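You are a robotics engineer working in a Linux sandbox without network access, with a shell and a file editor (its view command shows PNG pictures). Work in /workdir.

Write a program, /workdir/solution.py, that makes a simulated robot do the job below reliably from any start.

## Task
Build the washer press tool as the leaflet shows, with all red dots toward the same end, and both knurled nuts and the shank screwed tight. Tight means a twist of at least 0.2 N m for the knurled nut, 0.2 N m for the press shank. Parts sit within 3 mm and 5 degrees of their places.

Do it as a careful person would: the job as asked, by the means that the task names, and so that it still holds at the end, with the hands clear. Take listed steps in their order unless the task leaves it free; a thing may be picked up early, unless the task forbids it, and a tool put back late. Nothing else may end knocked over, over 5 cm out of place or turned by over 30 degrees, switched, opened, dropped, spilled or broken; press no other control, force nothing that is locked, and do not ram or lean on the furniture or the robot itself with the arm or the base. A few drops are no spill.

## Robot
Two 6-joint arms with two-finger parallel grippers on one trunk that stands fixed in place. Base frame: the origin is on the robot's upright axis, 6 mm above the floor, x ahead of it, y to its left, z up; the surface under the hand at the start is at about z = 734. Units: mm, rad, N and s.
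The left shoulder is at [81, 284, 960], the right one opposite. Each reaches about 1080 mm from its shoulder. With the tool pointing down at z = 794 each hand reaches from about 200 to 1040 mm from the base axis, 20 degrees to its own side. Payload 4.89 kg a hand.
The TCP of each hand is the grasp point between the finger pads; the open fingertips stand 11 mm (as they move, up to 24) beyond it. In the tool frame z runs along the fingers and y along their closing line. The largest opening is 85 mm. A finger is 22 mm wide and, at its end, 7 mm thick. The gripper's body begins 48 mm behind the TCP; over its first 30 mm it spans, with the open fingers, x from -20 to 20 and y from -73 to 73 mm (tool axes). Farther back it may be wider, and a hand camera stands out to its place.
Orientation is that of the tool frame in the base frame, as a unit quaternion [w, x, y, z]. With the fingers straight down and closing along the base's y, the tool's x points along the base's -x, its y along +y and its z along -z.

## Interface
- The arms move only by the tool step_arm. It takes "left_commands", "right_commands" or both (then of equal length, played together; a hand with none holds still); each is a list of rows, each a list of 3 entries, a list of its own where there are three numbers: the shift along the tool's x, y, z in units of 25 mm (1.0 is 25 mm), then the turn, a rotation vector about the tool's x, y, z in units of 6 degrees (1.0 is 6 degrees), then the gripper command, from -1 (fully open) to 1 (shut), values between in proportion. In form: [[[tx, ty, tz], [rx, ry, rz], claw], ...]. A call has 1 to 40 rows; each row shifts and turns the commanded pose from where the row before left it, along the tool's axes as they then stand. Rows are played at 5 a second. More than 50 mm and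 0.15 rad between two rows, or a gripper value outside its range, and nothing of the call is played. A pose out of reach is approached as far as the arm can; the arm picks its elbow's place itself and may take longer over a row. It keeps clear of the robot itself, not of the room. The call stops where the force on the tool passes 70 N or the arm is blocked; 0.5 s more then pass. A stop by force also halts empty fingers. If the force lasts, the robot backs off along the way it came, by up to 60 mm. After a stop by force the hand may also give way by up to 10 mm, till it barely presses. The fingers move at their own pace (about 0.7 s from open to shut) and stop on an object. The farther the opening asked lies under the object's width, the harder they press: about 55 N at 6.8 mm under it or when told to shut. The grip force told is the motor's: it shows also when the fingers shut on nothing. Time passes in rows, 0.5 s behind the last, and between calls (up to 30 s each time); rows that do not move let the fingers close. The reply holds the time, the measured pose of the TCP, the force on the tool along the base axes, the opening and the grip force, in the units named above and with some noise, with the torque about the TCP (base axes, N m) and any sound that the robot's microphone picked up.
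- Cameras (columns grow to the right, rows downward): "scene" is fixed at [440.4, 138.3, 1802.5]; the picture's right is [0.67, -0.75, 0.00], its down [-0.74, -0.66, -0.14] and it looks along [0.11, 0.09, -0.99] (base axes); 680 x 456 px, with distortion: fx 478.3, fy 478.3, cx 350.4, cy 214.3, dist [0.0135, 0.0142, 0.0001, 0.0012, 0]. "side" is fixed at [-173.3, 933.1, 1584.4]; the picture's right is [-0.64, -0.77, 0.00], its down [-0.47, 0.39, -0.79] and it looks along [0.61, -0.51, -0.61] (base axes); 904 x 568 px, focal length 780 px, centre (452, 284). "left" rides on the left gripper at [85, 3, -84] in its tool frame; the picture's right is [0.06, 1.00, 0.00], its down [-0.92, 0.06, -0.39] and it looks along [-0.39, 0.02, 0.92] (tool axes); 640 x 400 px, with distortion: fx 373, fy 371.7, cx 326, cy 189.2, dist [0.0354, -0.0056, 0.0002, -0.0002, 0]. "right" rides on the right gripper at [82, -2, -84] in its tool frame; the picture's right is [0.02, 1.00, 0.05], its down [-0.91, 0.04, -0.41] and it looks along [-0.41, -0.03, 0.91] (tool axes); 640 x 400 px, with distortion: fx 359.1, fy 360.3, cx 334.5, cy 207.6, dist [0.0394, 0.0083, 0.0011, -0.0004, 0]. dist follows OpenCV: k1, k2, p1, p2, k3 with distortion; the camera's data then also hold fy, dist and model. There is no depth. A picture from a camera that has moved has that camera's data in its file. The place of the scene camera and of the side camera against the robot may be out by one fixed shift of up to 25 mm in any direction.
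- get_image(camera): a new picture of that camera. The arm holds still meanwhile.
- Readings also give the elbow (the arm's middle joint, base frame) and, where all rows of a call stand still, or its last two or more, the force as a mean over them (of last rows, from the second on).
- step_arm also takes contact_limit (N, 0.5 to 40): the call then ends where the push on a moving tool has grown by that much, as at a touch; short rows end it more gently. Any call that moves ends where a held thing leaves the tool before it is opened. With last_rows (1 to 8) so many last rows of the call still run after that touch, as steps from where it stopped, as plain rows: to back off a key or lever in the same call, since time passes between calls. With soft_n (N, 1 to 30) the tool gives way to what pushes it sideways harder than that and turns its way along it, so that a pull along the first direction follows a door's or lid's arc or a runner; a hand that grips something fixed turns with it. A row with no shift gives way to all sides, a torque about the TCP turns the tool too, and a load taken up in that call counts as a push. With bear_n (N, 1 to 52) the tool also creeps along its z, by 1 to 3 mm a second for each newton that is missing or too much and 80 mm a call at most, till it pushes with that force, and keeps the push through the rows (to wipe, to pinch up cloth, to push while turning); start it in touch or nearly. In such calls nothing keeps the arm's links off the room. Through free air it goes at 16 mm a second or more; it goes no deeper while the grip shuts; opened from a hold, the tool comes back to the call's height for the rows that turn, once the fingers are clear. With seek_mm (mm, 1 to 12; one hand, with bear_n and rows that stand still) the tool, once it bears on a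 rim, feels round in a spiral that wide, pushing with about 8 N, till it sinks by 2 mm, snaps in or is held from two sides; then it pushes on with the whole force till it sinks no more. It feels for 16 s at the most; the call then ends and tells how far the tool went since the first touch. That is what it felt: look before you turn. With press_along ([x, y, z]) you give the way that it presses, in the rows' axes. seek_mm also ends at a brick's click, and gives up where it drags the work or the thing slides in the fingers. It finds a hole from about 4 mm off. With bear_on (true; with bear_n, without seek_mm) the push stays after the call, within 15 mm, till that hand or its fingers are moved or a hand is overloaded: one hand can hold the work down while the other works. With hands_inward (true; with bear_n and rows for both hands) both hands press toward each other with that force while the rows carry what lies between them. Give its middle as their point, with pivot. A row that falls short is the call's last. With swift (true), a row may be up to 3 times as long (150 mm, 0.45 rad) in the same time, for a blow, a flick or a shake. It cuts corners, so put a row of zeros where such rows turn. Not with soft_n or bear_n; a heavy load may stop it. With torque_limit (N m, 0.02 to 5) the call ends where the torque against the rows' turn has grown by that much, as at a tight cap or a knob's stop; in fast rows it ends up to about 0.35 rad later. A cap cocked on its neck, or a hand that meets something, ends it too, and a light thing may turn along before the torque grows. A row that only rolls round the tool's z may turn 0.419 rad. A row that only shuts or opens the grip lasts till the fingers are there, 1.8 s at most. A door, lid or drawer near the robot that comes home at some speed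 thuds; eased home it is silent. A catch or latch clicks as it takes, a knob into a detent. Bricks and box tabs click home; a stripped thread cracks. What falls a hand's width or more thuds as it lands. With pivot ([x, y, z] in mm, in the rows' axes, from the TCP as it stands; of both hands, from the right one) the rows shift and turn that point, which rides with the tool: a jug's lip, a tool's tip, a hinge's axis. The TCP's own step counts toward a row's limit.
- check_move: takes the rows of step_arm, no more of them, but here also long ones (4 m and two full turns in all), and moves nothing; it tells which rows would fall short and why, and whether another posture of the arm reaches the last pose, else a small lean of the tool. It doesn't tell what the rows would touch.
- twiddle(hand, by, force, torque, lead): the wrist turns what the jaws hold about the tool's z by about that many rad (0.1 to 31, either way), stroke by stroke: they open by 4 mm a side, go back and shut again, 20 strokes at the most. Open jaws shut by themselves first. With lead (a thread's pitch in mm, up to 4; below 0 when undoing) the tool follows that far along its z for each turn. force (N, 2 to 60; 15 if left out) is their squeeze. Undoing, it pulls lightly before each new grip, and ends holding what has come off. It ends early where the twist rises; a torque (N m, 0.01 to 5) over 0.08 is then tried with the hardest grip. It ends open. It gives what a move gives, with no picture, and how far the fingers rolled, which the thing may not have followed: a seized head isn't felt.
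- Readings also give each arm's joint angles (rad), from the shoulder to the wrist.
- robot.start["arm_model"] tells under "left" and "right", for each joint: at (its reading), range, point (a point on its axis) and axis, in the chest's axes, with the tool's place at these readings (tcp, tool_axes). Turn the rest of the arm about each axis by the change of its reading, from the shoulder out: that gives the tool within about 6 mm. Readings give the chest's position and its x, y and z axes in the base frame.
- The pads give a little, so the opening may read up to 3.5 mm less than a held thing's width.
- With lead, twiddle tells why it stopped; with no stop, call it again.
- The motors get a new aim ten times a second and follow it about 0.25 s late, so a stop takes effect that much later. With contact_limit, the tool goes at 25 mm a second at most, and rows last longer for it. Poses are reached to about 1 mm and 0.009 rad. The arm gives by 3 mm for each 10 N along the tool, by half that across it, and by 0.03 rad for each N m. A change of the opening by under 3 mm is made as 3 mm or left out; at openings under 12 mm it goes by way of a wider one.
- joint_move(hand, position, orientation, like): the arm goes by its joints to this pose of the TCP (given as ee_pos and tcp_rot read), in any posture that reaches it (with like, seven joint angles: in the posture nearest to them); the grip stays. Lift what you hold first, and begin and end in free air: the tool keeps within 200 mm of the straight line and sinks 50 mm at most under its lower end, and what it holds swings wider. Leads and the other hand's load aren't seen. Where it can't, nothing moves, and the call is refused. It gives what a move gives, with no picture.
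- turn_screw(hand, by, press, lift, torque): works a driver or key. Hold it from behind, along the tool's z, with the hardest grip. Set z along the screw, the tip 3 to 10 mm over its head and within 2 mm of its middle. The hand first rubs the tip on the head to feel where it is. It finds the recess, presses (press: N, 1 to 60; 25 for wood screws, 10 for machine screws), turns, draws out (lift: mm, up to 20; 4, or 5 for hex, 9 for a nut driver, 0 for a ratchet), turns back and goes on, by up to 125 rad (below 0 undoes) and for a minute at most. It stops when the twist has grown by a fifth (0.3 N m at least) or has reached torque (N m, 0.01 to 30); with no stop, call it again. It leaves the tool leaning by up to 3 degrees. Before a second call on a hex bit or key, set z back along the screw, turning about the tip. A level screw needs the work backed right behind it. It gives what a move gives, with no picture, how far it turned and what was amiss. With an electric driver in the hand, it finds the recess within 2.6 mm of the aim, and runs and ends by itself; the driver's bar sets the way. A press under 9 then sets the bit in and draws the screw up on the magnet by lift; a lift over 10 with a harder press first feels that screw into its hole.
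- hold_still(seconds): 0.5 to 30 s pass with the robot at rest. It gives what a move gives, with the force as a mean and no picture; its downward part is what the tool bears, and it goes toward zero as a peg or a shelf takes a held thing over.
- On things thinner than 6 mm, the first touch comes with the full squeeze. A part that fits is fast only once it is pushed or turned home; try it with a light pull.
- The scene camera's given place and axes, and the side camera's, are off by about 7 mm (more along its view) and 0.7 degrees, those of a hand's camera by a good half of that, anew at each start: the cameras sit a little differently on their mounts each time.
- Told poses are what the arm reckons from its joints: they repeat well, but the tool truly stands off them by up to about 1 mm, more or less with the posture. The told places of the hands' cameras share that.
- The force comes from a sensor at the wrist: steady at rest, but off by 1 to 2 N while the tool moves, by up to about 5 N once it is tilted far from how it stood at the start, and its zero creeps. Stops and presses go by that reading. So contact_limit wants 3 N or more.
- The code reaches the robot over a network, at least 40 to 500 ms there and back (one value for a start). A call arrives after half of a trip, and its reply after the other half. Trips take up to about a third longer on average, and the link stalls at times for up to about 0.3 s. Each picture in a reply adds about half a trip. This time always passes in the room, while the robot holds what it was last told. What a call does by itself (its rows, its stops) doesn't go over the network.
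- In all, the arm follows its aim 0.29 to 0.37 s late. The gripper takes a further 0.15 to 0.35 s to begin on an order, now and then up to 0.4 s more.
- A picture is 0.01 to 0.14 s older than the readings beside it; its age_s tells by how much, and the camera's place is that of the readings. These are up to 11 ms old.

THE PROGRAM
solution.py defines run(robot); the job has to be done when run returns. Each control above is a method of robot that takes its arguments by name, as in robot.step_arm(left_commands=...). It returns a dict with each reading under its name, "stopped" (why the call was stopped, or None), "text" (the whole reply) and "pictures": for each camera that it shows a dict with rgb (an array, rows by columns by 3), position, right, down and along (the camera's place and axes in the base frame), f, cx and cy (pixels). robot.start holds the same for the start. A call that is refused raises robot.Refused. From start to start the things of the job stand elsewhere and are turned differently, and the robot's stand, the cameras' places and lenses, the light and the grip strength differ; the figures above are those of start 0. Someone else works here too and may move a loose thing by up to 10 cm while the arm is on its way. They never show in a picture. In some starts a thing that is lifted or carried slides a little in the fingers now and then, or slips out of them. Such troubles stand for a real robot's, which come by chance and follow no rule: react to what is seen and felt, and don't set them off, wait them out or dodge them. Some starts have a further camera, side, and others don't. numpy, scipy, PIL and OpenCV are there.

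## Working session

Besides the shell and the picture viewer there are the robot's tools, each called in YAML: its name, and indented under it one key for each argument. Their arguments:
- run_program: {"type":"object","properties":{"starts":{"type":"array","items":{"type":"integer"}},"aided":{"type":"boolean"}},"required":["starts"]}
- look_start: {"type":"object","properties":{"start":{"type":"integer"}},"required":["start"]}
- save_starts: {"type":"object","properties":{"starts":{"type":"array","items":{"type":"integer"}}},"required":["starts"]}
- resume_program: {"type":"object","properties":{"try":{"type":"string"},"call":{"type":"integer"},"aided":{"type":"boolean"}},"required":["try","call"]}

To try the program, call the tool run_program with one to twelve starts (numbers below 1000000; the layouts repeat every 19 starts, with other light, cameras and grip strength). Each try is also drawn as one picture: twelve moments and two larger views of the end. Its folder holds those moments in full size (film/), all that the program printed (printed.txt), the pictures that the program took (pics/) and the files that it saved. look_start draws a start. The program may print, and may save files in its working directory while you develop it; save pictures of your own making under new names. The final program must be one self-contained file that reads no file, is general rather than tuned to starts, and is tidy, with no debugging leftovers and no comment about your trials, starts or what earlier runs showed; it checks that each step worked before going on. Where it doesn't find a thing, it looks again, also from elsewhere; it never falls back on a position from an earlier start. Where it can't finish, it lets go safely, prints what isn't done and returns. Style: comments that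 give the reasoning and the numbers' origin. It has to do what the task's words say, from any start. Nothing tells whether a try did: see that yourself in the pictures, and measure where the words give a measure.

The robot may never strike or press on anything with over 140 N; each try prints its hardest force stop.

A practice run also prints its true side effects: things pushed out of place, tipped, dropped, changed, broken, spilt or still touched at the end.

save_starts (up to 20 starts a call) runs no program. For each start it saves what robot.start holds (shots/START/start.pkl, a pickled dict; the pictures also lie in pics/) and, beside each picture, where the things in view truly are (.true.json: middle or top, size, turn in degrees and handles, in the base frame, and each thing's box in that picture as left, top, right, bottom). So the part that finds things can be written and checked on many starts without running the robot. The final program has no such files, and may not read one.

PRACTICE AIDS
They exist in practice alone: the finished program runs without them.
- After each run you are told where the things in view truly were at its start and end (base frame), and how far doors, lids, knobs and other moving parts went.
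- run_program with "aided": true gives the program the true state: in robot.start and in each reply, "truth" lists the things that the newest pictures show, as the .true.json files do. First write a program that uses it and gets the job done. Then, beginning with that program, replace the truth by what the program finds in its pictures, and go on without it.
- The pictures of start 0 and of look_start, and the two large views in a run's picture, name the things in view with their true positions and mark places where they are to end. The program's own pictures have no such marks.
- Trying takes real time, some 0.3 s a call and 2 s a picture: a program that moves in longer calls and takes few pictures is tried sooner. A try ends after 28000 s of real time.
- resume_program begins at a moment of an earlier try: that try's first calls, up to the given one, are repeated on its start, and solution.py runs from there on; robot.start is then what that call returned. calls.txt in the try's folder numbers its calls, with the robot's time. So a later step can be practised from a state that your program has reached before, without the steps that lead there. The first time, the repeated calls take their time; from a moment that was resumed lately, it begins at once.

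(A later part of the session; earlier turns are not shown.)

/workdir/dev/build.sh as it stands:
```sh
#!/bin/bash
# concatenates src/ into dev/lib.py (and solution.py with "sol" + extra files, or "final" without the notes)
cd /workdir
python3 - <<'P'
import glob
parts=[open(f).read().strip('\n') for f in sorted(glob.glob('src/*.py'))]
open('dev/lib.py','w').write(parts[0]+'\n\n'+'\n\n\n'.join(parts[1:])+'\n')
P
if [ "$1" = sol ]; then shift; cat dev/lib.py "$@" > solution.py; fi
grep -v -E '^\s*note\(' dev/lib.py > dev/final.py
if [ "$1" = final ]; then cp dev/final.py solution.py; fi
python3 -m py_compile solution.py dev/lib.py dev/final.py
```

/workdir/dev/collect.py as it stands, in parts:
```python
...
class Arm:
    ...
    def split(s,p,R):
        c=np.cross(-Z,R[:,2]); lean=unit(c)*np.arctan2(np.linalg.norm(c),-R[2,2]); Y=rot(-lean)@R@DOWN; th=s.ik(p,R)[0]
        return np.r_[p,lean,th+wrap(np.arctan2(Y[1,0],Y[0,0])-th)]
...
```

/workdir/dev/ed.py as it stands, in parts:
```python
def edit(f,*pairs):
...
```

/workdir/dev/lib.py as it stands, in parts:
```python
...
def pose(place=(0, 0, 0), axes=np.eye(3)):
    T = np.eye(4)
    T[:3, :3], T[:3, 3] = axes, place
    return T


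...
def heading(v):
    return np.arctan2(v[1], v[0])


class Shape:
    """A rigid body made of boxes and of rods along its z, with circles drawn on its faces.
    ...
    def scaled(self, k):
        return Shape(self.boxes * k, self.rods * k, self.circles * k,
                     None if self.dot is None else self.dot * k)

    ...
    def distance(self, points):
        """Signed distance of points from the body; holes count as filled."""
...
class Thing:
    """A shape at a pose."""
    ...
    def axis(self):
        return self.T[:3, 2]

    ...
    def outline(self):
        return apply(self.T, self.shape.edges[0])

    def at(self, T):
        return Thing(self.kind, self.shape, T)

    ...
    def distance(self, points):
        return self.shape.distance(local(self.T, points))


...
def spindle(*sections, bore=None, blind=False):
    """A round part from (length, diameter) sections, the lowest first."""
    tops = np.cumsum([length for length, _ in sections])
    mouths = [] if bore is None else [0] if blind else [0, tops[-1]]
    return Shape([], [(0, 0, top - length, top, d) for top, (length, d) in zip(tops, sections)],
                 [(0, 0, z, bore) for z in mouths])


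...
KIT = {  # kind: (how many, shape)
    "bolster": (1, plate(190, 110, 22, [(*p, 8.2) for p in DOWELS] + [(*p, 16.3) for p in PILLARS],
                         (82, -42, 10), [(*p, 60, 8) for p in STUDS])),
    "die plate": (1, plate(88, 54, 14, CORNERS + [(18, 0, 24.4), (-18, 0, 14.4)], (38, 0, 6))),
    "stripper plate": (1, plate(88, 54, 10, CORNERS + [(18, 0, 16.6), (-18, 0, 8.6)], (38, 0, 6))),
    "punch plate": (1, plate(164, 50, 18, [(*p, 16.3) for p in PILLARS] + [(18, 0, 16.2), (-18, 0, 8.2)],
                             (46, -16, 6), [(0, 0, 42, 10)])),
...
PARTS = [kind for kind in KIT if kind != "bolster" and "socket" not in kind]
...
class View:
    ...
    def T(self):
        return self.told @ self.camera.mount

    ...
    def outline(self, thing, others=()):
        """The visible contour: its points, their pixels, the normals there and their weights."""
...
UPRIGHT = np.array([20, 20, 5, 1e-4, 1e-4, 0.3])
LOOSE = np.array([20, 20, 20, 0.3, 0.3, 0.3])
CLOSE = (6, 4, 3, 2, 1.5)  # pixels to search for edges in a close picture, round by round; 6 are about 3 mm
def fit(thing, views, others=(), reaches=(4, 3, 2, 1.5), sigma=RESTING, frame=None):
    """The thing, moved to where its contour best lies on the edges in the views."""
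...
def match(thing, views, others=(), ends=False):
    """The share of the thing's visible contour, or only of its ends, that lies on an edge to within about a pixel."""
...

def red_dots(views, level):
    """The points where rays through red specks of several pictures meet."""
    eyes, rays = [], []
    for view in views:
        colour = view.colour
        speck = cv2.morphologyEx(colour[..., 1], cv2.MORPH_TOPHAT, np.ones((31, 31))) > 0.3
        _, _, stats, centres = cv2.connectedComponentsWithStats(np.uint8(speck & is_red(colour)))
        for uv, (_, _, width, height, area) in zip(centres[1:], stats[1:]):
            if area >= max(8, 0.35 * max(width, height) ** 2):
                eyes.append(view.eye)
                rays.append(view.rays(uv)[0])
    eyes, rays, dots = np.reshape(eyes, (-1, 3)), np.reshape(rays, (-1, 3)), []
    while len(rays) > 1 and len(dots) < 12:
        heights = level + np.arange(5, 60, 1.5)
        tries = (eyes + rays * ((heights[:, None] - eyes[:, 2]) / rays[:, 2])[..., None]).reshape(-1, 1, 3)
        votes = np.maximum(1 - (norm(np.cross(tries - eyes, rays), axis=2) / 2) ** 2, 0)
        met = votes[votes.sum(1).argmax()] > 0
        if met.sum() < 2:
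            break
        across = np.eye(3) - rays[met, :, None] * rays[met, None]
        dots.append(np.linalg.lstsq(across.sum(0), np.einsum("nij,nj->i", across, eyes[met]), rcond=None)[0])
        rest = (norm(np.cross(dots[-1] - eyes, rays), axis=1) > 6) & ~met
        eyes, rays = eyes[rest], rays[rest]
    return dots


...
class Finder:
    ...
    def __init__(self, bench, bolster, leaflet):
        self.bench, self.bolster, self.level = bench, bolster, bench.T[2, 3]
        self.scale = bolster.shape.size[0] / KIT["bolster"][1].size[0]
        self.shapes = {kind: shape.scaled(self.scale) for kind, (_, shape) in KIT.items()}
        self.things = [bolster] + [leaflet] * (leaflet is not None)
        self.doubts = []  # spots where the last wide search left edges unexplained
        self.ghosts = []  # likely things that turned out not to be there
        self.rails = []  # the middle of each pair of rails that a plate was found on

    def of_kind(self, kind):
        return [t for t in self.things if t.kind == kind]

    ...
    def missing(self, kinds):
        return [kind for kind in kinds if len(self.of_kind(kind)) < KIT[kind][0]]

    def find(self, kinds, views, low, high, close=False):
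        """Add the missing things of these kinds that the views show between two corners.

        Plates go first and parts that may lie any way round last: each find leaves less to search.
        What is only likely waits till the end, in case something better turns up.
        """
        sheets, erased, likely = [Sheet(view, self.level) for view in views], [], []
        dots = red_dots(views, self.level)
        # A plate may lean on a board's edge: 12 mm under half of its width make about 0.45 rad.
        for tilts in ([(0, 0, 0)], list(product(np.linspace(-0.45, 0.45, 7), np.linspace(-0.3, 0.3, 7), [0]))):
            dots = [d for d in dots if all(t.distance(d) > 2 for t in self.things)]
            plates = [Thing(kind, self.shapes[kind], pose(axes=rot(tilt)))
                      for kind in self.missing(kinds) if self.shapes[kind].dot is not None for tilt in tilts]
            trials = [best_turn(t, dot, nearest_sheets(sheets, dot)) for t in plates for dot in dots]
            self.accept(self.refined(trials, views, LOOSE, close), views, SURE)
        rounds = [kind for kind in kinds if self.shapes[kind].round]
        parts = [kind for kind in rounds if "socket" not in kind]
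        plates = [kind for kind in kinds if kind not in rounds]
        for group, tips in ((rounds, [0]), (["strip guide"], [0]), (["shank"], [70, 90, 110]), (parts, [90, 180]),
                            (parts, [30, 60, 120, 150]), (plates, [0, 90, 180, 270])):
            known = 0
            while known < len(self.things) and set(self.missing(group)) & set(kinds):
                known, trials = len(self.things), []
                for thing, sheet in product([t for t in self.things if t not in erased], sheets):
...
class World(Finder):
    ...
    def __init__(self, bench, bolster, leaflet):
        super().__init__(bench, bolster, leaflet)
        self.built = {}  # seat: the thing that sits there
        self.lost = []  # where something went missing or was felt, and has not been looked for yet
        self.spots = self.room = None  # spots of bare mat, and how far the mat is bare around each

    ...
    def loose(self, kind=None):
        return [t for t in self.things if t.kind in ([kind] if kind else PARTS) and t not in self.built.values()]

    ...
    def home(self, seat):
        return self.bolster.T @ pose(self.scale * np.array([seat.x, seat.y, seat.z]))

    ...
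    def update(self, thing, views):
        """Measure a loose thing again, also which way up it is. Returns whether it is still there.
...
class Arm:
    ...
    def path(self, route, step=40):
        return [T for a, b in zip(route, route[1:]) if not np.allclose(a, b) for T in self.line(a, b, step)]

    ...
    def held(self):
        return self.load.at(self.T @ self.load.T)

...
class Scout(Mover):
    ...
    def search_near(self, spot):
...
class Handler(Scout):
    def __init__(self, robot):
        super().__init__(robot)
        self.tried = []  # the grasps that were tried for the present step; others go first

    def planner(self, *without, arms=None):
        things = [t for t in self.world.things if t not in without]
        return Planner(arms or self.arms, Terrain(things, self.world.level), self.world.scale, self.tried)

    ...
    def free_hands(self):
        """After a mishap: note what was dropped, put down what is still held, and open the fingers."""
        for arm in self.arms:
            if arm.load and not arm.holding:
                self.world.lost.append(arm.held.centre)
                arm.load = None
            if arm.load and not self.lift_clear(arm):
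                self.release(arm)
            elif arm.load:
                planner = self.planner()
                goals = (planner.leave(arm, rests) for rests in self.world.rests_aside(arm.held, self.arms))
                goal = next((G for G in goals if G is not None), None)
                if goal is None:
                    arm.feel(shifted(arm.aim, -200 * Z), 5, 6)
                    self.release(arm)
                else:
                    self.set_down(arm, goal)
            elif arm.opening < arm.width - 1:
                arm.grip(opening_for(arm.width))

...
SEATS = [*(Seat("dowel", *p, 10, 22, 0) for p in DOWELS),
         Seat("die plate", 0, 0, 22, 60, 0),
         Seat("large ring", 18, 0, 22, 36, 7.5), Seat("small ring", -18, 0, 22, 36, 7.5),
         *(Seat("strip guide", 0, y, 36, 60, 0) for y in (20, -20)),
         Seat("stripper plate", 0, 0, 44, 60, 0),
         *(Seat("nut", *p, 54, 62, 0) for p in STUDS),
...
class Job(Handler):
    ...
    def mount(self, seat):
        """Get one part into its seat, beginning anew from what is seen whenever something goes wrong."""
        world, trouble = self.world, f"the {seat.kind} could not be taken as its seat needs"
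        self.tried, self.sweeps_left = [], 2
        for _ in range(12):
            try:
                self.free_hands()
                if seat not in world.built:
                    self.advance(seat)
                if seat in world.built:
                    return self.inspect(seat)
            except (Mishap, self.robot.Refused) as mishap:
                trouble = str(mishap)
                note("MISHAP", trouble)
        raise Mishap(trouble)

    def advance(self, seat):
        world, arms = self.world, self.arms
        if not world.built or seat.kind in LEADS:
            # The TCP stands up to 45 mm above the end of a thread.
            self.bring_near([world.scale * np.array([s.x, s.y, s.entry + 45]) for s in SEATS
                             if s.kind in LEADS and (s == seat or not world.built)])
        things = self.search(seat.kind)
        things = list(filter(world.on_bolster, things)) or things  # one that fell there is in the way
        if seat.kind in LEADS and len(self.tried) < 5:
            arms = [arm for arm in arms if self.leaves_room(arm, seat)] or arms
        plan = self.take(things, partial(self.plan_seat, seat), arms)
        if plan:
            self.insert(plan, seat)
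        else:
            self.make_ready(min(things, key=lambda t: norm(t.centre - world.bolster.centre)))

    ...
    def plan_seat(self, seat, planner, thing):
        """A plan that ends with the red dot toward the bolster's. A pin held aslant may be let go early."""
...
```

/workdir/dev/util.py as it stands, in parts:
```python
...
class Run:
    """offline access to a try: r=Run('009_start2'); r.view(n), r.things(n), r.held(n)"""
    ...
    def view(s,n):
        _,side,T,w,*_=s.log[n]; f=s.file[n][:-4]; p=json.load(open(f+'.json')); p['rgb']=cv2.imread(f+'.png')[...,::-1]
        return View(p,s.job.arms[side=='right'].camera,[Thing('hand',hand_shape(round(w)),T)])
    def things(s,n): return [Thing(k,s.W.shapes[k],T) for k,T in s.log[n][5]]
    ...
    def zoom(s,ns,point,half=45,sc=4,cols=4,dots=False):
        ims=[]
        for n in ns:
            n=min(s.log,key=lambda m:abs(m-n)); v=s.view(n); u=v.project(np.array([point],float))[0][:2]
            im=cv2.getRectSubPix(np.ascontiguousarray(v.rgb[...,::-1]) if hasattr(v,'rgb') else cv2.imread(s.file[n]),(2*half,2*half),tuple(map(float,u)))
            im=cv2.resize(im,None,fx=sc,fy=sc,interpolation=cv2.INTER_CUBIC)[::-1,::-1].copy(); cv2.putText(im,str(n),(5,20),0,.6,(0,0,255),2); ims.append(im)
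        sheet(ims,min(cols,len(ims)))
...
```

```bash
cd /workdir && cat > dev/e.py <<'E'
from ed import edit
edit('src/40_find.py',
'''def red_dots(views, level):
    """The points where rays through red specks of several pictures meet."""''',
'''def red_dots(views, heights):
    """The points where rays through red specks of several pictures meet, near any of these heights."""''',
'''        heights = level + np.arange(5, 60, 1.5)
''','',
'''        dots = red_dots(views, self.level)
        # A plate may lean on a board's edge: 12 mm under half of its width make about 0.45 rad.
        for tilts in ([(0, 0, 0)], list(product(np.linspace(-0.45, 0.45, 7), np.linspace(-0.3, 0.3, 7), [0]))):
''','''        # A plate may lean on a board's edge: 12 mm under half of its width make about 0.45 rad.
        leans = [[(0, 0, 0)], list(product(np.linspace(-0.45, 0.45, 7), np.linspace(-0.3, 0.3, 7), [0]))]
        # One that was dropped may also lie on top of what is built, or lean on it more steeply.
        top = max((t.outline[:, 2].max() + 25 for t in self.built.values()), default=self.level + 60)
        leans += [list(product(np.linspace(-0.9, 0.9, 10), np.linspace(-0.9, 0.9, 10), [0]))] * bool(self.built)
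        dots = red_dots(views, np.arange(self.level + 5, top, 1.5))
        for tilts in leans:
''',
'''        self.doubts = []  # spots where''','''        self.built = {}  # seat: the thing that sits there
        self.doubts = []  # spots where''')
edit('src/45_world.py','''        self.built = {}  # seat: the thing that sits there
''','')
edit('src/75_handle.py',
'''others go first
''','''others go first
        self.dropped = None  # a thing that slipped out, as it was last held
''',
'''                self.world.lost.append(arm.held.centre)
                arm.load = None
''','''                self.dropped, arm.load = arm.held, None
                self.world.lost.append(self.dropped.centre)
''')
edit('src/80_job.py',
'''                self.free_hands()
                if seat not in world.built:
''','''                self.free_hands()
                self.trace_drop(seat)
                if seat not in world.built:
''',
'''    def advance(self, seat):
''','''    def trace_drop(self, seat):
        """A part that slipped out right above its seat, and lies nowhere around, is to be looked for in it."""
        world, thing, self.dropped = self.world, self.dropped, None
        if thing and thing.kind == seat.kind and norm((thing.T - world.home(seat))[:2, 3]) < 12:
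            self.search_near(thing.centre)
            if world.missing([seat.kind]):
                world.built[seat] = thing.at(world.home(seat))
                world.things.append(world.built[seat])

    def advance(self, seat):
''')
E
cd dev && python3 e.py; cd ..; dev/build.sh; cat > dev/t15.py <<'E'
from util import *
import lib,time
lib.note=lambda *a:print(*a)
r=Run('030_start97',6); W=r.W
ns=[n for n in sorted(r.log) if 403<n<=416]; V=[r.view(n) for n in ns]; print(ns)
W.things.remove(W.loose('stripper plate')[0]); spot=np.array([736.69,-51.46,827.72]); t=time.time()
W.find(PARTS,V,spot-230,spot+230); print(time.time()-t)
s=W.loose('stripper plate')
if s:
    s=s[0]; print(s.centre,np.degrees(heading(s.T[:3,0])))
    V=[r.view(n) for n in sorted(r.log) if 416<n<=424]
    print(W.update(s,V[:2]),s.centre,s.axis,W.update(s,V[2:]),s.centre,s.axis)
    r.job.tried=[]; p=r.job.plan_seat(SEATS[7],r.job.planner(s),s); print(p and p.cost)
# time of the steep pass when the plate is really absent
W.things.remove(W.loose('punch plate')[0]); t=time.time(); W.find(PARTS,[r.view(n) for n in ns],spot-230,spot+230); print(time.time()-t)
E
cd dev && OMP_NUM_THREADS=1 timeout 500 python3 t15.py
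```

```text
[406, 408, 410, 412, 414, 416]
found stripper plate [743.68 -52.27 799.29] [0.01 0.21 0.98] 0.1556307331434001
2.69380259513855
[743.68 -52.27 799.29] -69.5403052357196
measure stripper plate [-1.61  0.97  4.7 ] [0.75]
measure stripper plate [0.43 0.35 0.  ] [0.71]
True [742.08 -51.3  803.99] [0.08 0.11 0.99] True [742.51 -50.95 803.99] [0.08 0.1  0.99]
0.32190613967840087
66.4672338962555
```

```bash
cd /workdir && sed -n '/saved 3 /,/saved 4 /p' runs/030_start103/log.txt | cut -c1-200; echo; sed -n '/saved 8 /,/saved 9 /p' runs/030_start99/log.txt | cut -c1-200 | head -24; echo; sed -n '/saved 17 /,/brace/p' runs/030_start98/log.txt | cut -c1-200
```

```text
274 550 saved 3 cpu 74.66 wall min 11.97
278 559 measure small ring [ 0.08 -0.15  0.3 ] [0.72 0.72 0.51 0.41 0.44 0.5  0.43 0.38 0.45]
278 559 take small ring right cost 2.48 at [ 935.13 -379.43  753.97] tilt 0.0 lean 7.5
281 564 last look [ 0.09  0.01 -0.03] 0.61
283 568 gripped -8.95 [-0.1 -0.1  0.4]
283 568 MISHAP the fingers closed to 6 mm, which is not the small ring's width
296 589 measure nut [-0.07 -0.04  0.36] [0.75 0.55 0.75 0.55 0.49 0.49 0.51 0.51 0.48]
296 589 measure small punch [ 0.03 -0.14  0.41] [0.67 0.39]
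296 589 measure shank [-0.14 -0.19  0.48] [0.72 0.54 0.72 0.71 0.37 0.4  0.27 0.25 0.54]
296 589 found small ring [ 889.59 -421.52  753.75] [0. 0. 1.] 0.47
296 589 searched near [ 935.13 -379.43  753.97] missing []
300 600 measure small ring [ 0.12 -0.34 -0.32] [0.71 0.7  0.5  0.42 0.43 0.51 0.46 0.44 0.43]
300 600 take small ring right cost 2.47 at [ 889.71 -421.85  753.43] tilt 0.0 lean 7.5
303 604 last look [ 0.22 -0.03 -0.01] 0.61
305 609 gripped -0.05 [-0.5  0.3  0.5]
306 609 load [ 0.83  0.16 34.57] [-0.53 -0.32  0.07] 0.64
309 620 load now [-0.   -0.39 -0.07] 0.02 0.63
309 620 bolster [ 0.13 -0.37  0.01] 0.03 0.73
310 622 above [ 0.3  -0.52 18.24] entry 14.45 [-0.2  0.1  0.5]
311 625 touch [ 0.21  0.18 12.04]
312 627 pushed [-0.1   0.25  5.25] [-0.04 -0.06] [-0.4 -0.1 12.9]
317 634 end [0.01 0.18 5.34] [ 0.2 -0.2 -0.1]
324 647 bolster [-0.15  0.28 -0.14] 0.01 0.74
324 647 measure small ring [-0.46 -0.17  0.38] [0.6  0.6  0.39 0.3  0.23 0.29]
324 647 SEATED small ring [-0.46 -0.17  0.38] [ 0.01  0.   -0.01] 0.6
324 647 saved 4 cpu 80.3 wall min 13.96

402 990 saved 8 cpu 86.85 wall min 52.53
406 1000 measure nut [-0.16 -0.34  0.61] [0.67 0.46 0.67 0.46 0.42 0.42 0.4  0.42 0.42]
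406 1000 take nut right cost 4.5 at [ 889.03 -205.86  750.64] tilt 0.0 lean 7.5
411 1012 last look [ 1.02 -0.1   0.13] 0.57
412 1014 MISHAP the fingers met something beside the nut
425 1040 measure spring [-0.18 -0.21  0.22] [0.82]
425 1040 measure spring [-0.03 -0.31  0.13] [0.77]
425 1040 measure large punch [ 0.01 -0.13  0.  ] [0.66 0.31]
425 1040 measure small punch [ 0.15 -0.34  0.02] [0.63 0.3 ]
425 1040 measure nut [ 0.1   0.22 -0.5 ] [0.76 0.51 0.76 0.52 0.37 0.4  0.41 0.4  0.38]
425 1040 measure pillar [-0.09  0.27 -0.05] [0.58]
425 1040 measure pillar [ 0.08 -0.18 -0.14] [0.63]
425 1040 searched near [ 889.03 -205.86  750.64] missing []
429 1050 measure nut [-0.17 -0.03  0.47] [0.68 0.45 0.68 0.45 0.41 0.41 0.4  0.42 0.43]
429 1050 take nut right cost 4.96 at [ 888.96 -205.67  750.61] tilt 0.0 lean 15.0
434 1059 last look [-0.03 -0.84  0.13] 0.59
436 1064 gripped -0.29 [-0.5 -0.1  0.3]
437 1064 load [-2.32 -0.4  31.16] [ 0.54 -0.56 -0.14] 0.55
440 1075 load now [ 0.02  0.32 -0.04] 0.19 0.53
443 1081 set down nut [614.46  39.52 738.29] [0.78 0.2  0.91]
452 1103 measure nut [0.82 0.62 1.03] [0.69 0.45 0.69 0.45 0.35 0.32 0.29 0.29 0.29]
452 1103 take nut left cost 0.32 at [615.28  40.14 739.31] tilt 0.0 lean 0.0
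457 1110 last look [-0.19 -0.04  0.25] 0.61
459 1116 gripped -0.29 [ 0.8  0.4 -0.1]

703 1803 saved 17 cpu 134.39 wall min 78.11
708 1817 measure shank [-0.23  0.18  1.2 ] [0.64 0.49 0.32 0.32 0.33 0.33 0.21 0.23 0.46]
708 1817 take shank right cost 8.67 at [ 673.43 -489.69  745.1 ] tilt 91.08 lean 37.5
713 1826 last look [ 1.94  0.23 -0.44] 0.48
715 1831 gripped 0.1 [ 1.  -0.6  2.2]
716 1831 load [-16.15  -0.17  31.93] [-1.61 -0.94  1.29] 0.4
719 1841 load now [ 0.33  0.02 -0.24] 0.11 0.39
722 1848 set down shank [ 564.96 -111.    751.51] [ 0.48 -0.57 -2.25]
729 1867 measure shank [-0.29  0.47 -0.29] [0.11 0.11]
729 1867 MISHAP the shank is no longer where it was
743 1895 bolster [0.49 0.87 1.16] 0.1 0.74
743 1895 found shank [ 546.74 -166.48  744.24] [ 0.32  0.95 -0.03] 0.16
743 1895 searched near [ 564.96 -111.    751.51] missing []
748 1914 measure shank [-0.69 -0.8  -0.36] [0.68 0.48 0.39 0.66 0.39 0.37 0.29 0.24 0.54]
748 1914 take shank left cost 9.02 at [ 546.05 -167.28  745.11] tilt 92.45 lean 37.5
753 1923 last look [ 0.54  2.93 -0.  ] 0.45
753 1923 MISHAP the shank has moved
758 1936 measure shank [-0.21  0.03 -1.43] [0.68 0.49 0.28 0.31 0.39 0.28 0.24 0.21 0.55]
758 1936 take shank left cost 10.53 at [ 545.84 -167.25  745.13] tilt 92.5 lean 37.5
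761 1943 last look [ 0.54  2.28 -0.05] 0.47
763 1948 gripped -0.2 [-0.1  1.5  1. ]
764 1948 load [-15.06  -1.03  29.99] [ 0.23 -0.78 -0.19] 0.37
767 1957 load now [ 1.78  0.55 -1.26] 0.44 0.48
767 1957 load far [ 1.94  0.53 -1.39] 0.52 0.48
767 1957 load far [5.61 0.63 5.86] 21.6 0.58
770 1963 set down shank [555.33 -44.92 755.57] [0.77 0.5  1.78]
777 1977 measure shank [ 0.33  1.44 -3.37] [0.47 0.39]
777 1977 take shank left cost 0.02 at [555.66 -43.47 752.2 ] tilt 4.25 lean 4.25
782 1984 last look [ 0.63  0.54 -0.11] 0.45
784 1990 gripped 0.5 [0.3 1.4 2.3]
785 1990 load [-0.35 -0.19 39.74] [ 0.54 -0.57 -0.03] 0.37
788 1997 load now [ 0.01 -0.19  0.07] 0.17 0.39
788 1997 bolster [-0.57 -1.06 -1.1 ] -0.1 0.77
791 2001 above [-0.64 -0.56 10.69] entry 7.78 [-0.5  0.7  0. ]
794 2010 caught True [-0.4  0.  -6.9]
799 2027 brace [78.97 46.3  26.25] [-4.7  0.5 27.9] [-1.  -0.4  0.3]
```

```bash
cd /workdir && cat src/30_view.py; cat > dev/t16.py <<'E'
from util import *
import lib,time
lib.note=lambda *a:print(*a)
r=Run('030_start98',17); W=r.W
ns=[n for n in sorted(r.log) if 770<n<=782]; V=[r.view(n) for n in ns]; print(ns)
s=[t for t in r.things(ns[0]) if t.kind=='shank'][0]; s2=[t for t in r.things(ns[-1]) if t.kind=='shank'][0]
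O=[t for t in W.things if t.kind!='shank']
print(W.level, s.T[:3,3], s.axis, s2.T[:3,3], s2.axis)
for dz in (0,-2,-4):
  for dx,dy in ((0,0),(3,0),(-3,0),(0,3),(0,-3)):
    g=s.at(pose(s.T[:3,3]+(dx,dy,dz))); f=fit(g,V[:2],O,CLOSE,UPRIGHT); print(dx,dy,dz,f.T[:3,3],match(f,V[:2],O))
r.zoom([767]+ns,s.centre,60,3)
E
cd dev && OMP_NUM_THREADS=1 timeout 500 python3 t16.py; grep -n "def sheet" -A8 util.py
```

```text
# ---------------------------------------------------------------------------
# Pictures, and fitting shapes to their edges
# ---------------------------------------------------------------------------

def sample(image, uv):
    """Bilinear values of an image at an array of (column, row) places; zero outside."""
    grid = uv.reshape(-1, uv.shape[-2], 2).astype(np.float32)
    return cv2.remap(image, grid, None, cv2.INTER_LINEAR).reshape(uv.shape[:-1] + image.shape[2:])


def log_colour(rgb):
    """Brightness, red over green and blue over green as logarithms.

    Exposure and colour cast then only add constants, which drop out of every difference.
    The offset keeps the grain of dark places small.
    """
    r, g, b = cv2.split(np.log(rgb + np.float32(16)))
    return cv2.merge([(r + g + b) / 3, r - g, b - g])


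class Camera:
    """What all pictures of one camera share: the error of its told pose, and how it shows the mat."""

    def __init__(self):
        self.mount, self.mat = np.eye(4), np.zeros(3, np.float32)

    def learn_mat(self, views):
        pixels = np.vstack([log_colour(cv2.blur(v.rgb, (9, 9))[::6, ::6]).reshape(-1, 3) for v in views])
        self.mat = np.median(pixels[np.argsort(pixels @ NOT_GREEN)[:len(pixels) // 3]], axis=0)
        for _ in range(3):
            self.mat = np.median(pixels[is_mat(pixels - self.mat)], axis=0)


# Tests on log colours less the mat's. Each limit lies halfway between the mat and the nearest other
# surface: along NOT_GREEN the floor, wood and paper lie 0.24 or more off the mat, the bolster is
# 0.3 bluer, wood has 0.33 more red over blue, and paper is 0.4 brighter.
NOT_GREEN = np.float32([0, 2, 1])


def is_mat(c):
    return (c @ NOT_GREEN < 0.15) & (c[..., 1] < 0.12) & ~is_blue(c) & ~is_wood(c)


def is_blue(c):
    return c[..., 2] - c[..., 1] > 0.17


def is_wood(c):
    return c[..., 1] - c[..., 2] > 0.2


def is_paper(c):
    return (c[..., 0] > 0.2) & ~is_mat(c) & ~is_blue(c) & ~is_wood(c)


def is_red(c):
    """The dots are 0.6 or more redder than the mat; wood, brass and the springs lose blue as well."""
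    return c[..., 1] + 0.7 * c[..., 2] > 0.45


class View:
    """One picture, with the hands that may stand in it."""

    def __init__(self, picture, camera, hands=()):
        self.rgb = np.asarray(picture["rgb"], np.uint8)
        axes = np.array([picture[k] for k in ("right", "down", "along")]).T
        self.told = pose(picture["position"], rot(rotvec(axes)))
        self.camera, self.hands = camera, list(hands)
        self.focal = np.array([picture["f"], picture.get("fy", picture["f"])])
        self.principal = np.array([picture["cx"], picture["cy"]]) - 0.5
        self.dist = np.array(picture.get("dist", np.zeros(5)), float)
        self.size = np.array(self.rgb.shape[1::-1])

    @property
    def T(self):
        return self.told @ self.camera.mount

    @property
    def eye(self):
        return self.T[:3, 3]

    def project(self, points):
        p = local(self.T, points)
        depth = np.maximum(p[..., 2], 1e-3)
        # Clipping keeps the lens polynomial from folding far points back into the picture.
        x, y = np.clip(p[..., 0] / depth, -1.5, 1.5), np.clip(p[..., 1] / depth, -1.1, 1.1)
        k1, k2, p1, p2, k3 = self.dist
        r2 = x * x + y * y
        gain = 1 + r2 * (k1 + r2 * (k2 + r2 * k3)) + 2 * (p1 * y + p2 * x)
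        return np.stack([x * gain + p2 * r2, y * gain + p1 * r2], -1) * self.focal + self.principal

    def rays(self, uv):
        flat = ((np.asarray(uv, float) - self.principal) / self.focal).reshape(-1, 1, 2)
        flat = cv2.undistortPoints(flat, np.eye(3), self.dist)[:, 0]
        return unit(np.c_[flat, np.ones(len(flat))]) @ self.T[:3, :3].T

    def inside(self, uv, border=3):
        return ((uv > border) & (uv < self.size - 1 - border)).all(-1)

    @cached_property
    def smooth(self):
        return cv2.GaussianBlur(self.rgb.astype(np.float32), (0, 0), 0.6)

    @property
    def colour(self):
        return log_colour(self.smooth) - self.camera.mat

    def laid_on(self, grid):
        """The colours at a grid of points, and which of the points are in sight."""
        uv, coarse = self.project(grid), grid[::6, ::6]
        covered = self.hidden(coarse.reshape(-1, 3), self.hands, 3).reshape(coarse.shape[:2])
        return sample(self.colour, uv), self.inside(uv, 5) & (cv2.resize(np.uint8(covered), grid.shape[1::-1]) == 0)

    def hidden(self, points, things, grow=1.0):
        """Which points lie behind any of these things."""
        eye, middle = self.eye, points.mean(0)
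        spread, way = norm(points - middle, axis=1).max(), middle - eye
        out = np.zeros(len(points), bool)
        for other in things:
            offset = other.centre - eye
            miss = norm(offset - way * np.clip(offset @ way / (way @ way), 0, 1))
            if miss < spread + other.shape.radius + grow:
                out |= other.shape.hides(local(other.T, eye), local(other.T, points), grow)
        return out

    def outline(self, thing, others=()):
        """The visible contour: its points, their pixels, the normals there and their weights."""
        points, ways = thing.contour(self.eye)
        uv = self.project(points)
        seen = self.inside(uv)
        if seen.any():
            # The rays end 2 mm early, or else a face that is flush with its surroundings might count as hidden.
            seen &= ~self.hidden(points + 2 * unit(self.eye - points), [t for t in others if t is not thing], 0.0)
            seen &= ~self.hidden(points, self.hands, 1.0)
        points, ways, uv = points[seen], ways[seen], uv[seen]
        along = unit(self.project(points + 0.1 * ways) - uv)
        # An edge that runs along the line of sight covers few pixels and counts for little.
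        weight = norm(np.cross(ways, unit(points - self.eye)), axis=1)
        return points, uv, along[:, ::-1] * (1, -1), weight

    def nearest_edges(self, uv, normals, reach):
        """For each place, how far along its normal the likeliest edge lies, and how clear it is (0..1)."""
        step = max(0.5, reach / 16)
        offsets = np.arange(-reach - 3 * step, reach + 3.5 * step, step)
        line = uv[:, None] + offsets[:, None] * normals[:, None]
        along = (normals[:, ::-1] * (1, -1))[:, None]
        profile = sum(sample(self.smooth, line + k * along) for k in (-1, 0, 1)) / 3 + 16
        # One divisor for a whole profile: a logarithm would pull each edge toward its dark side.
        profile = (profile / profile.mean(1, keepdims=True)) @ CONTRASTS
        strength = norm(profile[:, 2:] - profile[:, :-2], axis=2) / (2 * step)
        a, b, c = strength[:, :-2], strength[:, 1:-1], strength[:, 2:]
        offsets = offsets[2:-2]
        peaks = (b >= a) & (b > c) & self.inside(line[:, 2:-2], 2 + 2 * step)
        best = (peaks * b ** 0.7 * np.exp(-(offsets / reach) ** 2)).argmax(1)
        a, b, c, found = (v[np.arange(len(uv)), best] for v in (a, b, c, peaks))
        fine = np.clip(0.5 * (c - a) / np.maximum(2 * b - a - c, 1e-6), -1, 1)
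        return offsets[best] + step * fine, found * b ** 2 / (b ** 2 + FAINT_EDGE ** 2)


# Brightness and two hue differences. Shadows change brightness alone, so hue counts for more.
CONTRASTS = np.float32([[1 / 3, 1 / 3, 1 / 3], [1.5, -1.5, 0], [0, -1.2, 1.2]]).T
FAINT_EDGE = 0.05  # log contrast per pixel that is about twice the grain of the pictures


def edge_equations(view, thing, others, reach):
    """Contour points, the pixels that each moves per mm of shift, the pixels it is off, and weights."""
    points, uv, normals, weight = view.outline(thing, others)
    if not len(points):
        return points, points, np.zeros(0), np.zeros(0)
    off, clear = view.nearest_edges(uv, normals, reach)
    moved = view.project(points + 0.1 * np.eye(3)[:, None])
    return points, ((moved - uv) * normals).sum(2).T / 0.1, off, weight * clear


def robust_step(rows, off, weight, reach, sigma, drift):
    """Least squares that discounts stray edges; sigma holds the summed steps (drift) near zero."""
    step = np.zeros(rows.shape[1])
    for width in (reach, reach / 2, reach / 3, reach / 4):
        w = weight / (1 + ((off - rows @ step) / max(width, 0.6)) ** 2) ** 2
        step = np.linalg.solve((rows.T * w) @ rows + np.diag(sigma ** -2.0),
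                               (rows.T * w) @ off - drift * sigma ** -2.0)
    return step


def best_views(views, point, count=6):
    seeing = [v for v in views if v.inside(v.project(point), 8)]
    return sorted(seeing, key=lambda v: norm(v.eye - point))[:count]


# How far a fit may shift (mm) and turn (rad) a thing, along and about the axes of its frame.
RESTING = np.array([20, 20, 0.5, 1e-3, 1e-3, 0.3])
UPRIGHT = np.array([20, 20, 5, 1e-4, 1e-4, 0.3])
LOOSE = np.array([20, 20, 20, 0.3, 0.3, 0.3])
CLOSE = (6, 4, 3, 2, 1.5)  # pixels to search for edges in a close picture, round by round; 6 are about 3 mm


def fit(thing, views, others=(), reaches=(4, 3, 2, 1.5), sigma=RESTING, frame=None):
    """The thing, moved to where its contour best lies on the edges in the views."""
    others = [t for t in others if t is not thing]
    frame = pose(thing.centre) if frame is None else frame
    origin, axes, drift = frame[:3, 3], frame[:3, :3], np.zeros(6)
    for reach in reaches if views else ():
        parts = [edge_equations(view, thing, others, reach) for view in views]
        points, slope, off, weight = map(np.concatenate, zip(*parts))
        rows = np.c_[slope @ axes, np.cross(points - origin, slope) @ axes]
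        step = robust_step(rows, off, weight / max(1, reach / 2) ** 2, reach, sigma, drift)
        drift += step
        thing = thing.at(shifted(turned(thing.T, axes @ step[3:], origin), axes @ step[:3]))
    return thing


def match(thing, views, others=(), ends=False):
    """The share of the thing's visible contour, or only of its ends, that lies on an edge to within about a pixel."""
    hits, count = 0, 3 if ends else 15  # the start keeps a few lucky points from making a match
    for view in views:
        points, uv, normals, weight = view.outline(thing, others)
        if len(uv):
            if ends:
                weight *= (unit(view.project(points + thing.axis) - uv) * normals).sum(1) ** 2
            off, clear = view.nearest_edges(uv, normals, 2)
            hits, count = hits + weight @ (clear * np.exp(-(off / 1.2) ** 2)), count + weight.sum()
    return hits / count


def calibrate(bolster, views, reaches):
    """Fit the bolster's place and size together with the mount of the camera that took the views.

    The hand rolls and leans between the views, so an error of the mount moves the bolster's
    image differently in each and can be told from the bolster's place.
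    """
    camera = views[0].camera
    # Bolster: shift, turn (it lies level), size. Mount: the stated 4 mm and 0.4 degrees.
    sigma = np.r_[50, 50, 50, 3e-4, 3e-4, 1, 0.1, 3, 3, 4, 0.005, 0.005, 0.005]
    drift = np.zeros(13)
    for reach in reaches:
        rows, offs, weights = [], [], []
        for view in views:
            points, slope, off, weight = edge_equations(view, bolster, (), reach)
            arm, own = points - bolster.T[:3, 3], slope @ view.T[:3, :3]
            rows.append(np.c_[slope, np.cross(arm, slope), (arm * slope).sum(1),
                              -own, -np.cross(local(view.T, points), own)])
            offs.append(off)
            weights.append(weight)
        off, weight = np.concatenate(offs), np.concatenate(weights)
        step = robust_step(np.vstack(rows), off, weight / max(1, reach / 2) ** 2, reach, sigma, drift)
        drift += step
        bolster.T = shifted(turned(bolster.T, step[3:6], bolster.T[:3, 3]), step[:3])
        bolster.shape = bolster.shape.scaled(1 + step[6])
        camera.mount = camera.mount @ pose(step[7:10], rot(step[10:]))
    return (weight * (np.abs(off) < 1)).sum() / max(weight.sum(), 1)

[775, 777, 782]
732.4090105870088 [555.44 -44.92 734.19] [-0.01  0.    1.  ] [555.97 -45.03 730.88] [-0.01  0.07  1.  ]
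0 0 0 [555.95 -42.41 729.75] 0.5548360661948222
3 0 0 [557.8  -43.45 739.29] 0.26839710268391975
-3 0 0 [555.09 -42.22 731.63] 0.5027673984251619
0 3 0 [556.14 -42.48 729.5 ] 0.5603628469435336
0 -3 0 [555.84 -47.8  736.21] 0.2854494945103713
0 0 -2 [556.16 -42.5  729.47] 0.5600036333810828
3 0 -2 [556.43 -42.7  728.98] 0.5536198417244871
-3 0 -2 [555.73 -42.32 730.16] 0.5459397435602027
0 3 -2 [556.17 -42.52 729.43] 0.5589649115281133
0 -3 -2 [554.89 -47.08 731.89] 0.2486984401658687
0 0 -4 [556.18 -42.53 729.39] 0.5595245704789441
3 0 -4 [556.25 -42.59 729.23] 0.5596257076823726
-3 0 -4 [556.07 -42.47 729.52] 0.5585715825445382
0 3 -4 [556.25 -42.56 729.3 ] 0.5608042701487546
0 -3 -4 [555.01 -47.18 731.55] 0.24693131224215084
24:def sheet(ims,cols,out='/workdir/dev/a.jpg'):
25-    ims=list(ims)
26-    while len(ims)%cols: ims.append(ims[0]*0)
27-    cv2.imwrite(out,np.vstack([np.hstack(ims[i:i+cols]) for i in range(0,len(ims),cols)]),[1,92])
28-def fitdims(make,p,cases,reaches=(5,4,3,2,2,1.5,1.5),sig=3.,psig=(5,5,5,1e-3,1e-3,.1),fixed=()):
29-    """cases: list of [thing, scale, views, others]"""
30-    names=[n for n in p if n not in fixed]; p={k:v+1.3e-3 for k,v in p.items()}; n=len(names)
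31-    for reach in reaches:
32-        R=[];O=[];W=[]
```

View /workdir/dev/a.jpg

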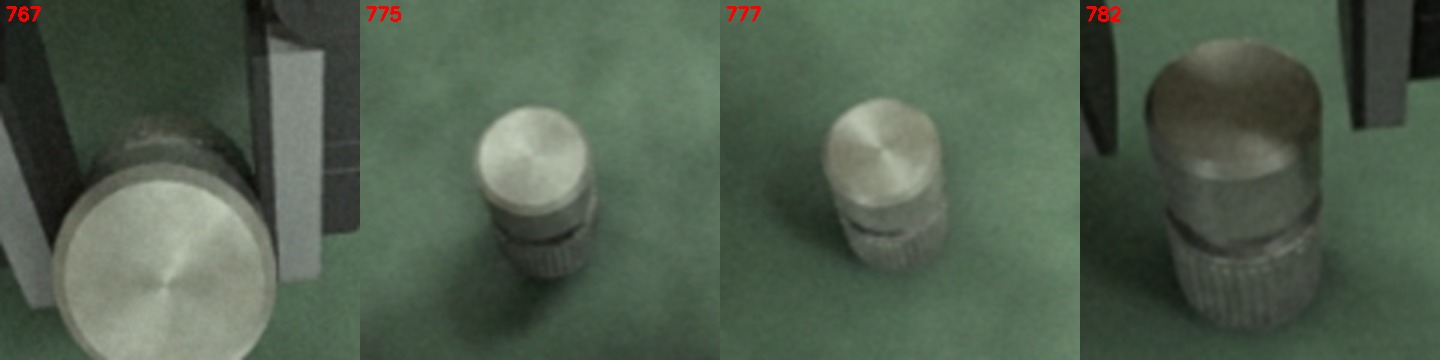

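```bash
cd /workdir && sed -n '/^class Shape/,/^class Thing/p' src/10_math.py; cat > dev/t16.py <<'E'
from util import *
import lib,time,re
lib.note=lambda *a:0
models={'old':KIT['shank'][1],'ch':spindle((22, 25), (6, 20), (14.5, 25),(1.5,22), bore=10.4, blind=True),
 'circ':Shape([], [(0,0,0,22,25),(0,0,22,28,20),(0,0,28,42.5,25)],[(0,0,0,10.4),(0,0,44,22)])}
for d in sorted(glob.glob('/workdir/runs/030_*')):
    name=os.path.basename(d)
    if name.endswith('97'): continue
    r=Run(name,17); W=r.W; O=[t for t in W.things if t.kind!='shank']
    for l in open(d+'/log.txt'):
        if ' take shank' in l:
            n=int(l.split()[0]); ks=sorted(r.log); ns=[k for k in ks if k<=n][-2:]; nx=[k for k in ks if k>n][0]
            V=[r.view(k) for k in ns]; s=[t for t in r.things(nx) if t.kind=='shank']
            if not s: continue
            s=s[0]; up=s.axis[2]>.9; out=[]; v3=r.view(nx)
            for m,sh in models.items():
                g=Thing('shank',sh.scaled(W.scale),pose(s.T[:3,3]) if up else s.T); f=fit(g,V,O,CLOSE,UPRIGHT if up else LOOSE)
                sunk=-min(t.distance(f.outline).min() for t in [W.bench,*W.of_kind('board')])
                out.append('%s m%.2f sunk %4.1f last %.2f'%(m,match(f,V,O),sunk,match(f,[v3],O)))
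            print(name[4:],'up' if up else 'ly',' | '.join(out))
E
cd dev && OMP_NUM_THREADS=1 timeout 500 python3 t16.py
```

```text
class Shape:
    """A rigid body made of boxes and of rods along its z, with circles drawn on its faces.

    boxes: (x, y, bottom, top, length, width); rods: (x, y, bottom, top, diameter);
    circles (rims of holes): (x, y, z, diameter); dot: the red dot, given as a circle.
    """

    def __init__(self, boxes=(), rods=(), circles=(), dot=None):
        self.boxes = np.array(boxes, float).reshape(-1, 6)
        self.rods = np.array(rods, float).reshape(-1, 5)
        self.circles = np.array(circles, float).reshape(-1, 4)
        self.dot = None if dot is None else np.array(dot, float)
        b = np.vstack([self.boxes, self.rods[:, [0, 1, 2, 3, 4, 4]]])
        self.mids = np.c_[b[:, :2], (b[:, 2] + b[:, 3]) / 2]
        self.halves = np.c_[b[:, 4:], b[:, 3] - b[:, 2]] / 2
        low, high = (self.mids - self.halves).min(0), (self.mids + self.halves).max(0)
        self.middle, self.size = (low + high) / 2, high - low
        self.radius = norm(self.size) / 2
        self.spacing = np.clip(self.radius / 14, 1.5, 6)
        self.round = len(self.boxes) == 0
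        self.squat = self.size[2] <= self.size[0]
        self.reversible = len(b) == 1 and dot is None  # the same either way up
        self.flip = pose(self.size[2] * Z, rot(np.pi * X))

    def scaled(self, k):
        return Shape(self.boxes * k, self.rods * k, self.circles * k,
                     None if self.dot is None else self.dot * k)

    @cached_property
    def edges(self):
        """Points on all edges and their directions, at a spacing that suits the body's size."""
        points, ways = [], []
        for mid, half in zip(self.mids, self.halves[:len(self.boxes)]):
            for k, a, b in product(range(3), (-1, 1), (-1, 1)):
                n = max(1, int(2 * half[k] / self.spacing))
                line = np.c_[(np.arange(n) + 0.5) * 2 / n - 1, np.full(n, a), np.full(n, b)]
                points.append(mid + np.roll(line, k, axis=1) * half)
                ways.append(np.tile(np.eye(3)[k], (n, 1)))
        ends = self.rods - (0, 0, 0, 0, 0.7)  # a chamfered end shows at the middle of its chamfer
        circles = [*self.circles, *ends[:, [0, 1, 2, 4]], *ends[:, [0, 1, 3, 4]]]
        for x, y, z, d in circles + ([] if self.dot is None else [self.dot]):
            a = np.linspace(0, 2 * np.pi, 4 * int(np.clip(d / 2.5, 4, 8)), endpoint=False)
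            points.append([x, y, z] + d / 2 * np.c_[np.cos(a), np.sin(a), 0 * a])
            ways.append(np.c_[-np.sin(a), np.cos(a), 0 * a])
        return np.vstack(points), np.vstack(ways)

    def contour(self, eye):
        """The edges and the rods' flanks that are in sight from the eye."""
        points, ways = map(lambda a: [a], self.edges)
        for x, y, bottom, top, d in self.rods:
            to_eye = eye[:2] - (x, y)
            spread = np.arccos(min(1, d / 2 / max(norm(to_eye), 1e-6)))
            n = int(np.clip((top - bottom) / 2.5, 2, 20))
            z = bottom + (np.arange(n) + 0.5) * (top - bottom) / n
            for a in heading(to_eye) + np.array([-spread, spread]):
                points.append([x + d / 2 * np.cos(a), y + d / 2 * np.sin(a), 0] + np.outer(z, Z))
                ways.append(np.tile(Z, (n, 1)))
        points, ways = np.vstack(points), np.vstack(ways)
        seen = ~self.hides(eye, points, -0.4)
        return points[seen], ways[seen]

    def hides(self, eye, points, grow):
        """Which points the body, grown by some mm, hides from the eye."""
        return self.entry(eye, points, grow) < 1

    def entry(self, eye, points, grow):
        """At what share of the way from the eye to each point the ray enters the body, if at all."""
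        way = points - eye + 1e-9
        start = (eye - self.mids)[:, None]
        half = np.maximum(self.halves + grow, 0.01)[:, None]
        a, b = (-half - start) / way, (half - start) / way
        enter, leave = np.minimum(a, b).max(2), np.maximum(a, b).min(2)
        n = len(self.boxes)
        if len(self.rods):
            square = (way[:, :2] ** 2).sum(1)
            nearest = -(start[n:, :, :2] * way[:, :2]).sum(2) / square
            chord = nearest ** 2 - ((start[n:, :, :2] ** 2).sum(2) - half[n:, :, 0] ** 2) / square
            chord = np.sqrt(np.maximum(chord, 0))
            enter[n:], leave[n:] = np.maximum(enter[n:], nearest - chord), np.minimum(leave[n:], nearest + chord)
        return np.where((enter < leave) & (enter > 0), enter, np.inf).min(0)

    def distance(self, points):
        """Signed distance of points from the body; holes count as filled."""
        best = np.full(points.shape[:-1], np.inf)
        for k, (mid, half) in enumerate(zip(self.mids, self.halves)):
            x, y, z = (np.abs(points[..., i] - mid[i]) for i in range(3))
            if k < len(self.boxes):
                out = (x - half[0], y - half[1], z - half[2])
            else:
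                out = (np.sqrt(x * x + y * y) - half[0], z - half[2])
            outside = np.sqrt(sum(np.maximum(o, 0) ** 2 for o in out))
            best = np.minimum(best, outside + np.minimum(np.maximum.reduce(out), 0))
        return best


class Thing:
start101 ly old m0.57 sunk  0.5 last 0.55 | ch m0.59 sunk -0.3 last 0.53 | circ m0.59 sunk -0.3 last 0.55
start101 ly old m0.63 sunk -1.2 last 0.46 | ch m0.61 sunk -1.4 last 0.33 | circ m0.63 sunk -1.4 last 0.34
start101 up old m0.60 sunk  0.3 last 0.49 | ch m0.50 sunk -1.2 last 0.43 | circ m0.56 sunk -1.4 last 0.42
start103 ly old m0.65 sunk -0.2 last 0.42 | ch m0.66 sunk -0.2 last 0.46 | circ m0.67 sunk -0.4 last 0.47
start103 up old m0.52 sunk  0.5 last 0.41 | ch m0.45 sunk -0.9 last 0.39 | circ m0.50 sunk -1.5 last 0.31
start106 ly old m0.61 sunk -0.0 last 0.51 | ch m0.58 sunk -0.2 last 0.49 | circ m0.63 sunk -0.0 last 0.56
start106 up old m0.56 sunk  0.9 last 0.48 | ch m0.49 sunk -0.5 last 0.44 | circ m0.54 sunk -0.7 last 0.43
start107 ly old m0.70 sunk -0.3 last 0.44 | ch m0.71 sunk -0.4 last 0.49 | circ m0.70 sunk -0.3 last 0.52
start107 up old m0.53 sunk  1.6 last 0.45 | ch m0.48 sunk  0.4 last 0.45 | circ m0.54 sunk  0.4 last 0.51
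start109 ly old m0.68 sunk  0.2 last 0.50 | ch m0.62 sunk -0.3 last 0.51 | circ m0.65 sunk -0.2 last 0.56
start109 ly old m0.64 sunk -0.5 last 0.47 | ch m0.59 sunk -0.8 last 0.36 | circ m0.61 sunk -0.8 last 0.39
start109 up old m0.48 sunk  0.8 last 0.45 | ch m0.45 sunk -0.7 last 0.41 | circ m0.52 sunk -0.6 last 0.43
start110 ly old m0.66 sunk  0.6 last 0.38 | ch m0.60 sunk  0.1 last 0.46 | circ m0.62 sunk  0.2 last 0.51
start110 up old m0.63 sunk  1.1 last 0.51 | ch m0.56 sunk  0.2 last 0.47 | circ m0.62 sunk -0.2 last 0.47
start111 ly old m0.68 sunk -0.9 last 0.57 | ch m0.72 sunk -0.9 last 0.63 | circ m0.72 sunk -0.9 last 0.63
start111 ly old m0.69 sunk -0.9 last 0.40 | ch m0.62 sunk -1.6 last 0.43 | circ m0.65 sunk -1.7 last 0.48
start111 up old m0.58 sunk -0.1 last 0.50 | ch m0.52 sunk -1.2 last 0.52 | circ m0.57 sunk -1.7 last 0.59
start112 ly old m0.70 sunk  0.2 last 0.43 | ch m0.65 sunk -1.3 last 0.52 | circ m0.67 sunk -1.1 last 0.49
start112 up old m0.59 sunk  0.3 last 0.39 | ch m0.53 sunk -1.0 last 0.37 | circ m0.57 sunk -1.3 last 0.37
start96 ly old m0.69 sunk  0.2 last 0.67 | ch m0.69 sunk -0.6 last 0.58 | circ m0.70 sunk -0.4 last 0.63
start96 ly old m0.70 sunk -0.5 last 0.51 | ch m0.65 sunk -0.9 last 0.57 | circ m0.67 sunk -0.9 last 0.63
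start96 up old m0.60 sunk  1.0 last 0.07 | ch m0.54 sunk -0.3 last 0.07 | circ m0.58 sunk -0.4 last 0.07
start96 up old m0.54 sunk  1.0 last 0.51 | ch m0.47 sunk -0.4 last 0.44 | circ m0.54 sunk -0.3 last 0.52
start98 ly old m0.64 sunk -0.5 last 0.43 | ch m0.54 sunk -0.8 last 0.49 | circ m0.59 sunk -0.8 last 0.52
start98 ly old m0.68 sunk  1.2 last 0.41 | ch m0.63 sunk  0.5 last 0.41 | circ m0.66 sunk  0.4 last 0.44
start98 ly old m0.68 sunk  1.4 last 0.42 | ch m0.64 sunk  0.7 last 0.51 | circ m0.66 sunk  0.6 last 0.56
start98 up old m0.56 sunk  3.1 last 0.40 | ch m0.54 sunk  1.4 last 0.48 | circ m0.58 sunk  1.4 last 0.52
start99 ly old m0.59 sunk -1.3 last 0.43 | ch m0.53 sunk -1.6 last 0.39 | circ m0.55 sunk -1.5 last 0.44
start99 up old m0.56 sunk  0.6 last 0.43 | ch m0.46 sunk -0.7 last 0.40 | circ m0.52 sunk -1.0 last 0.47
```

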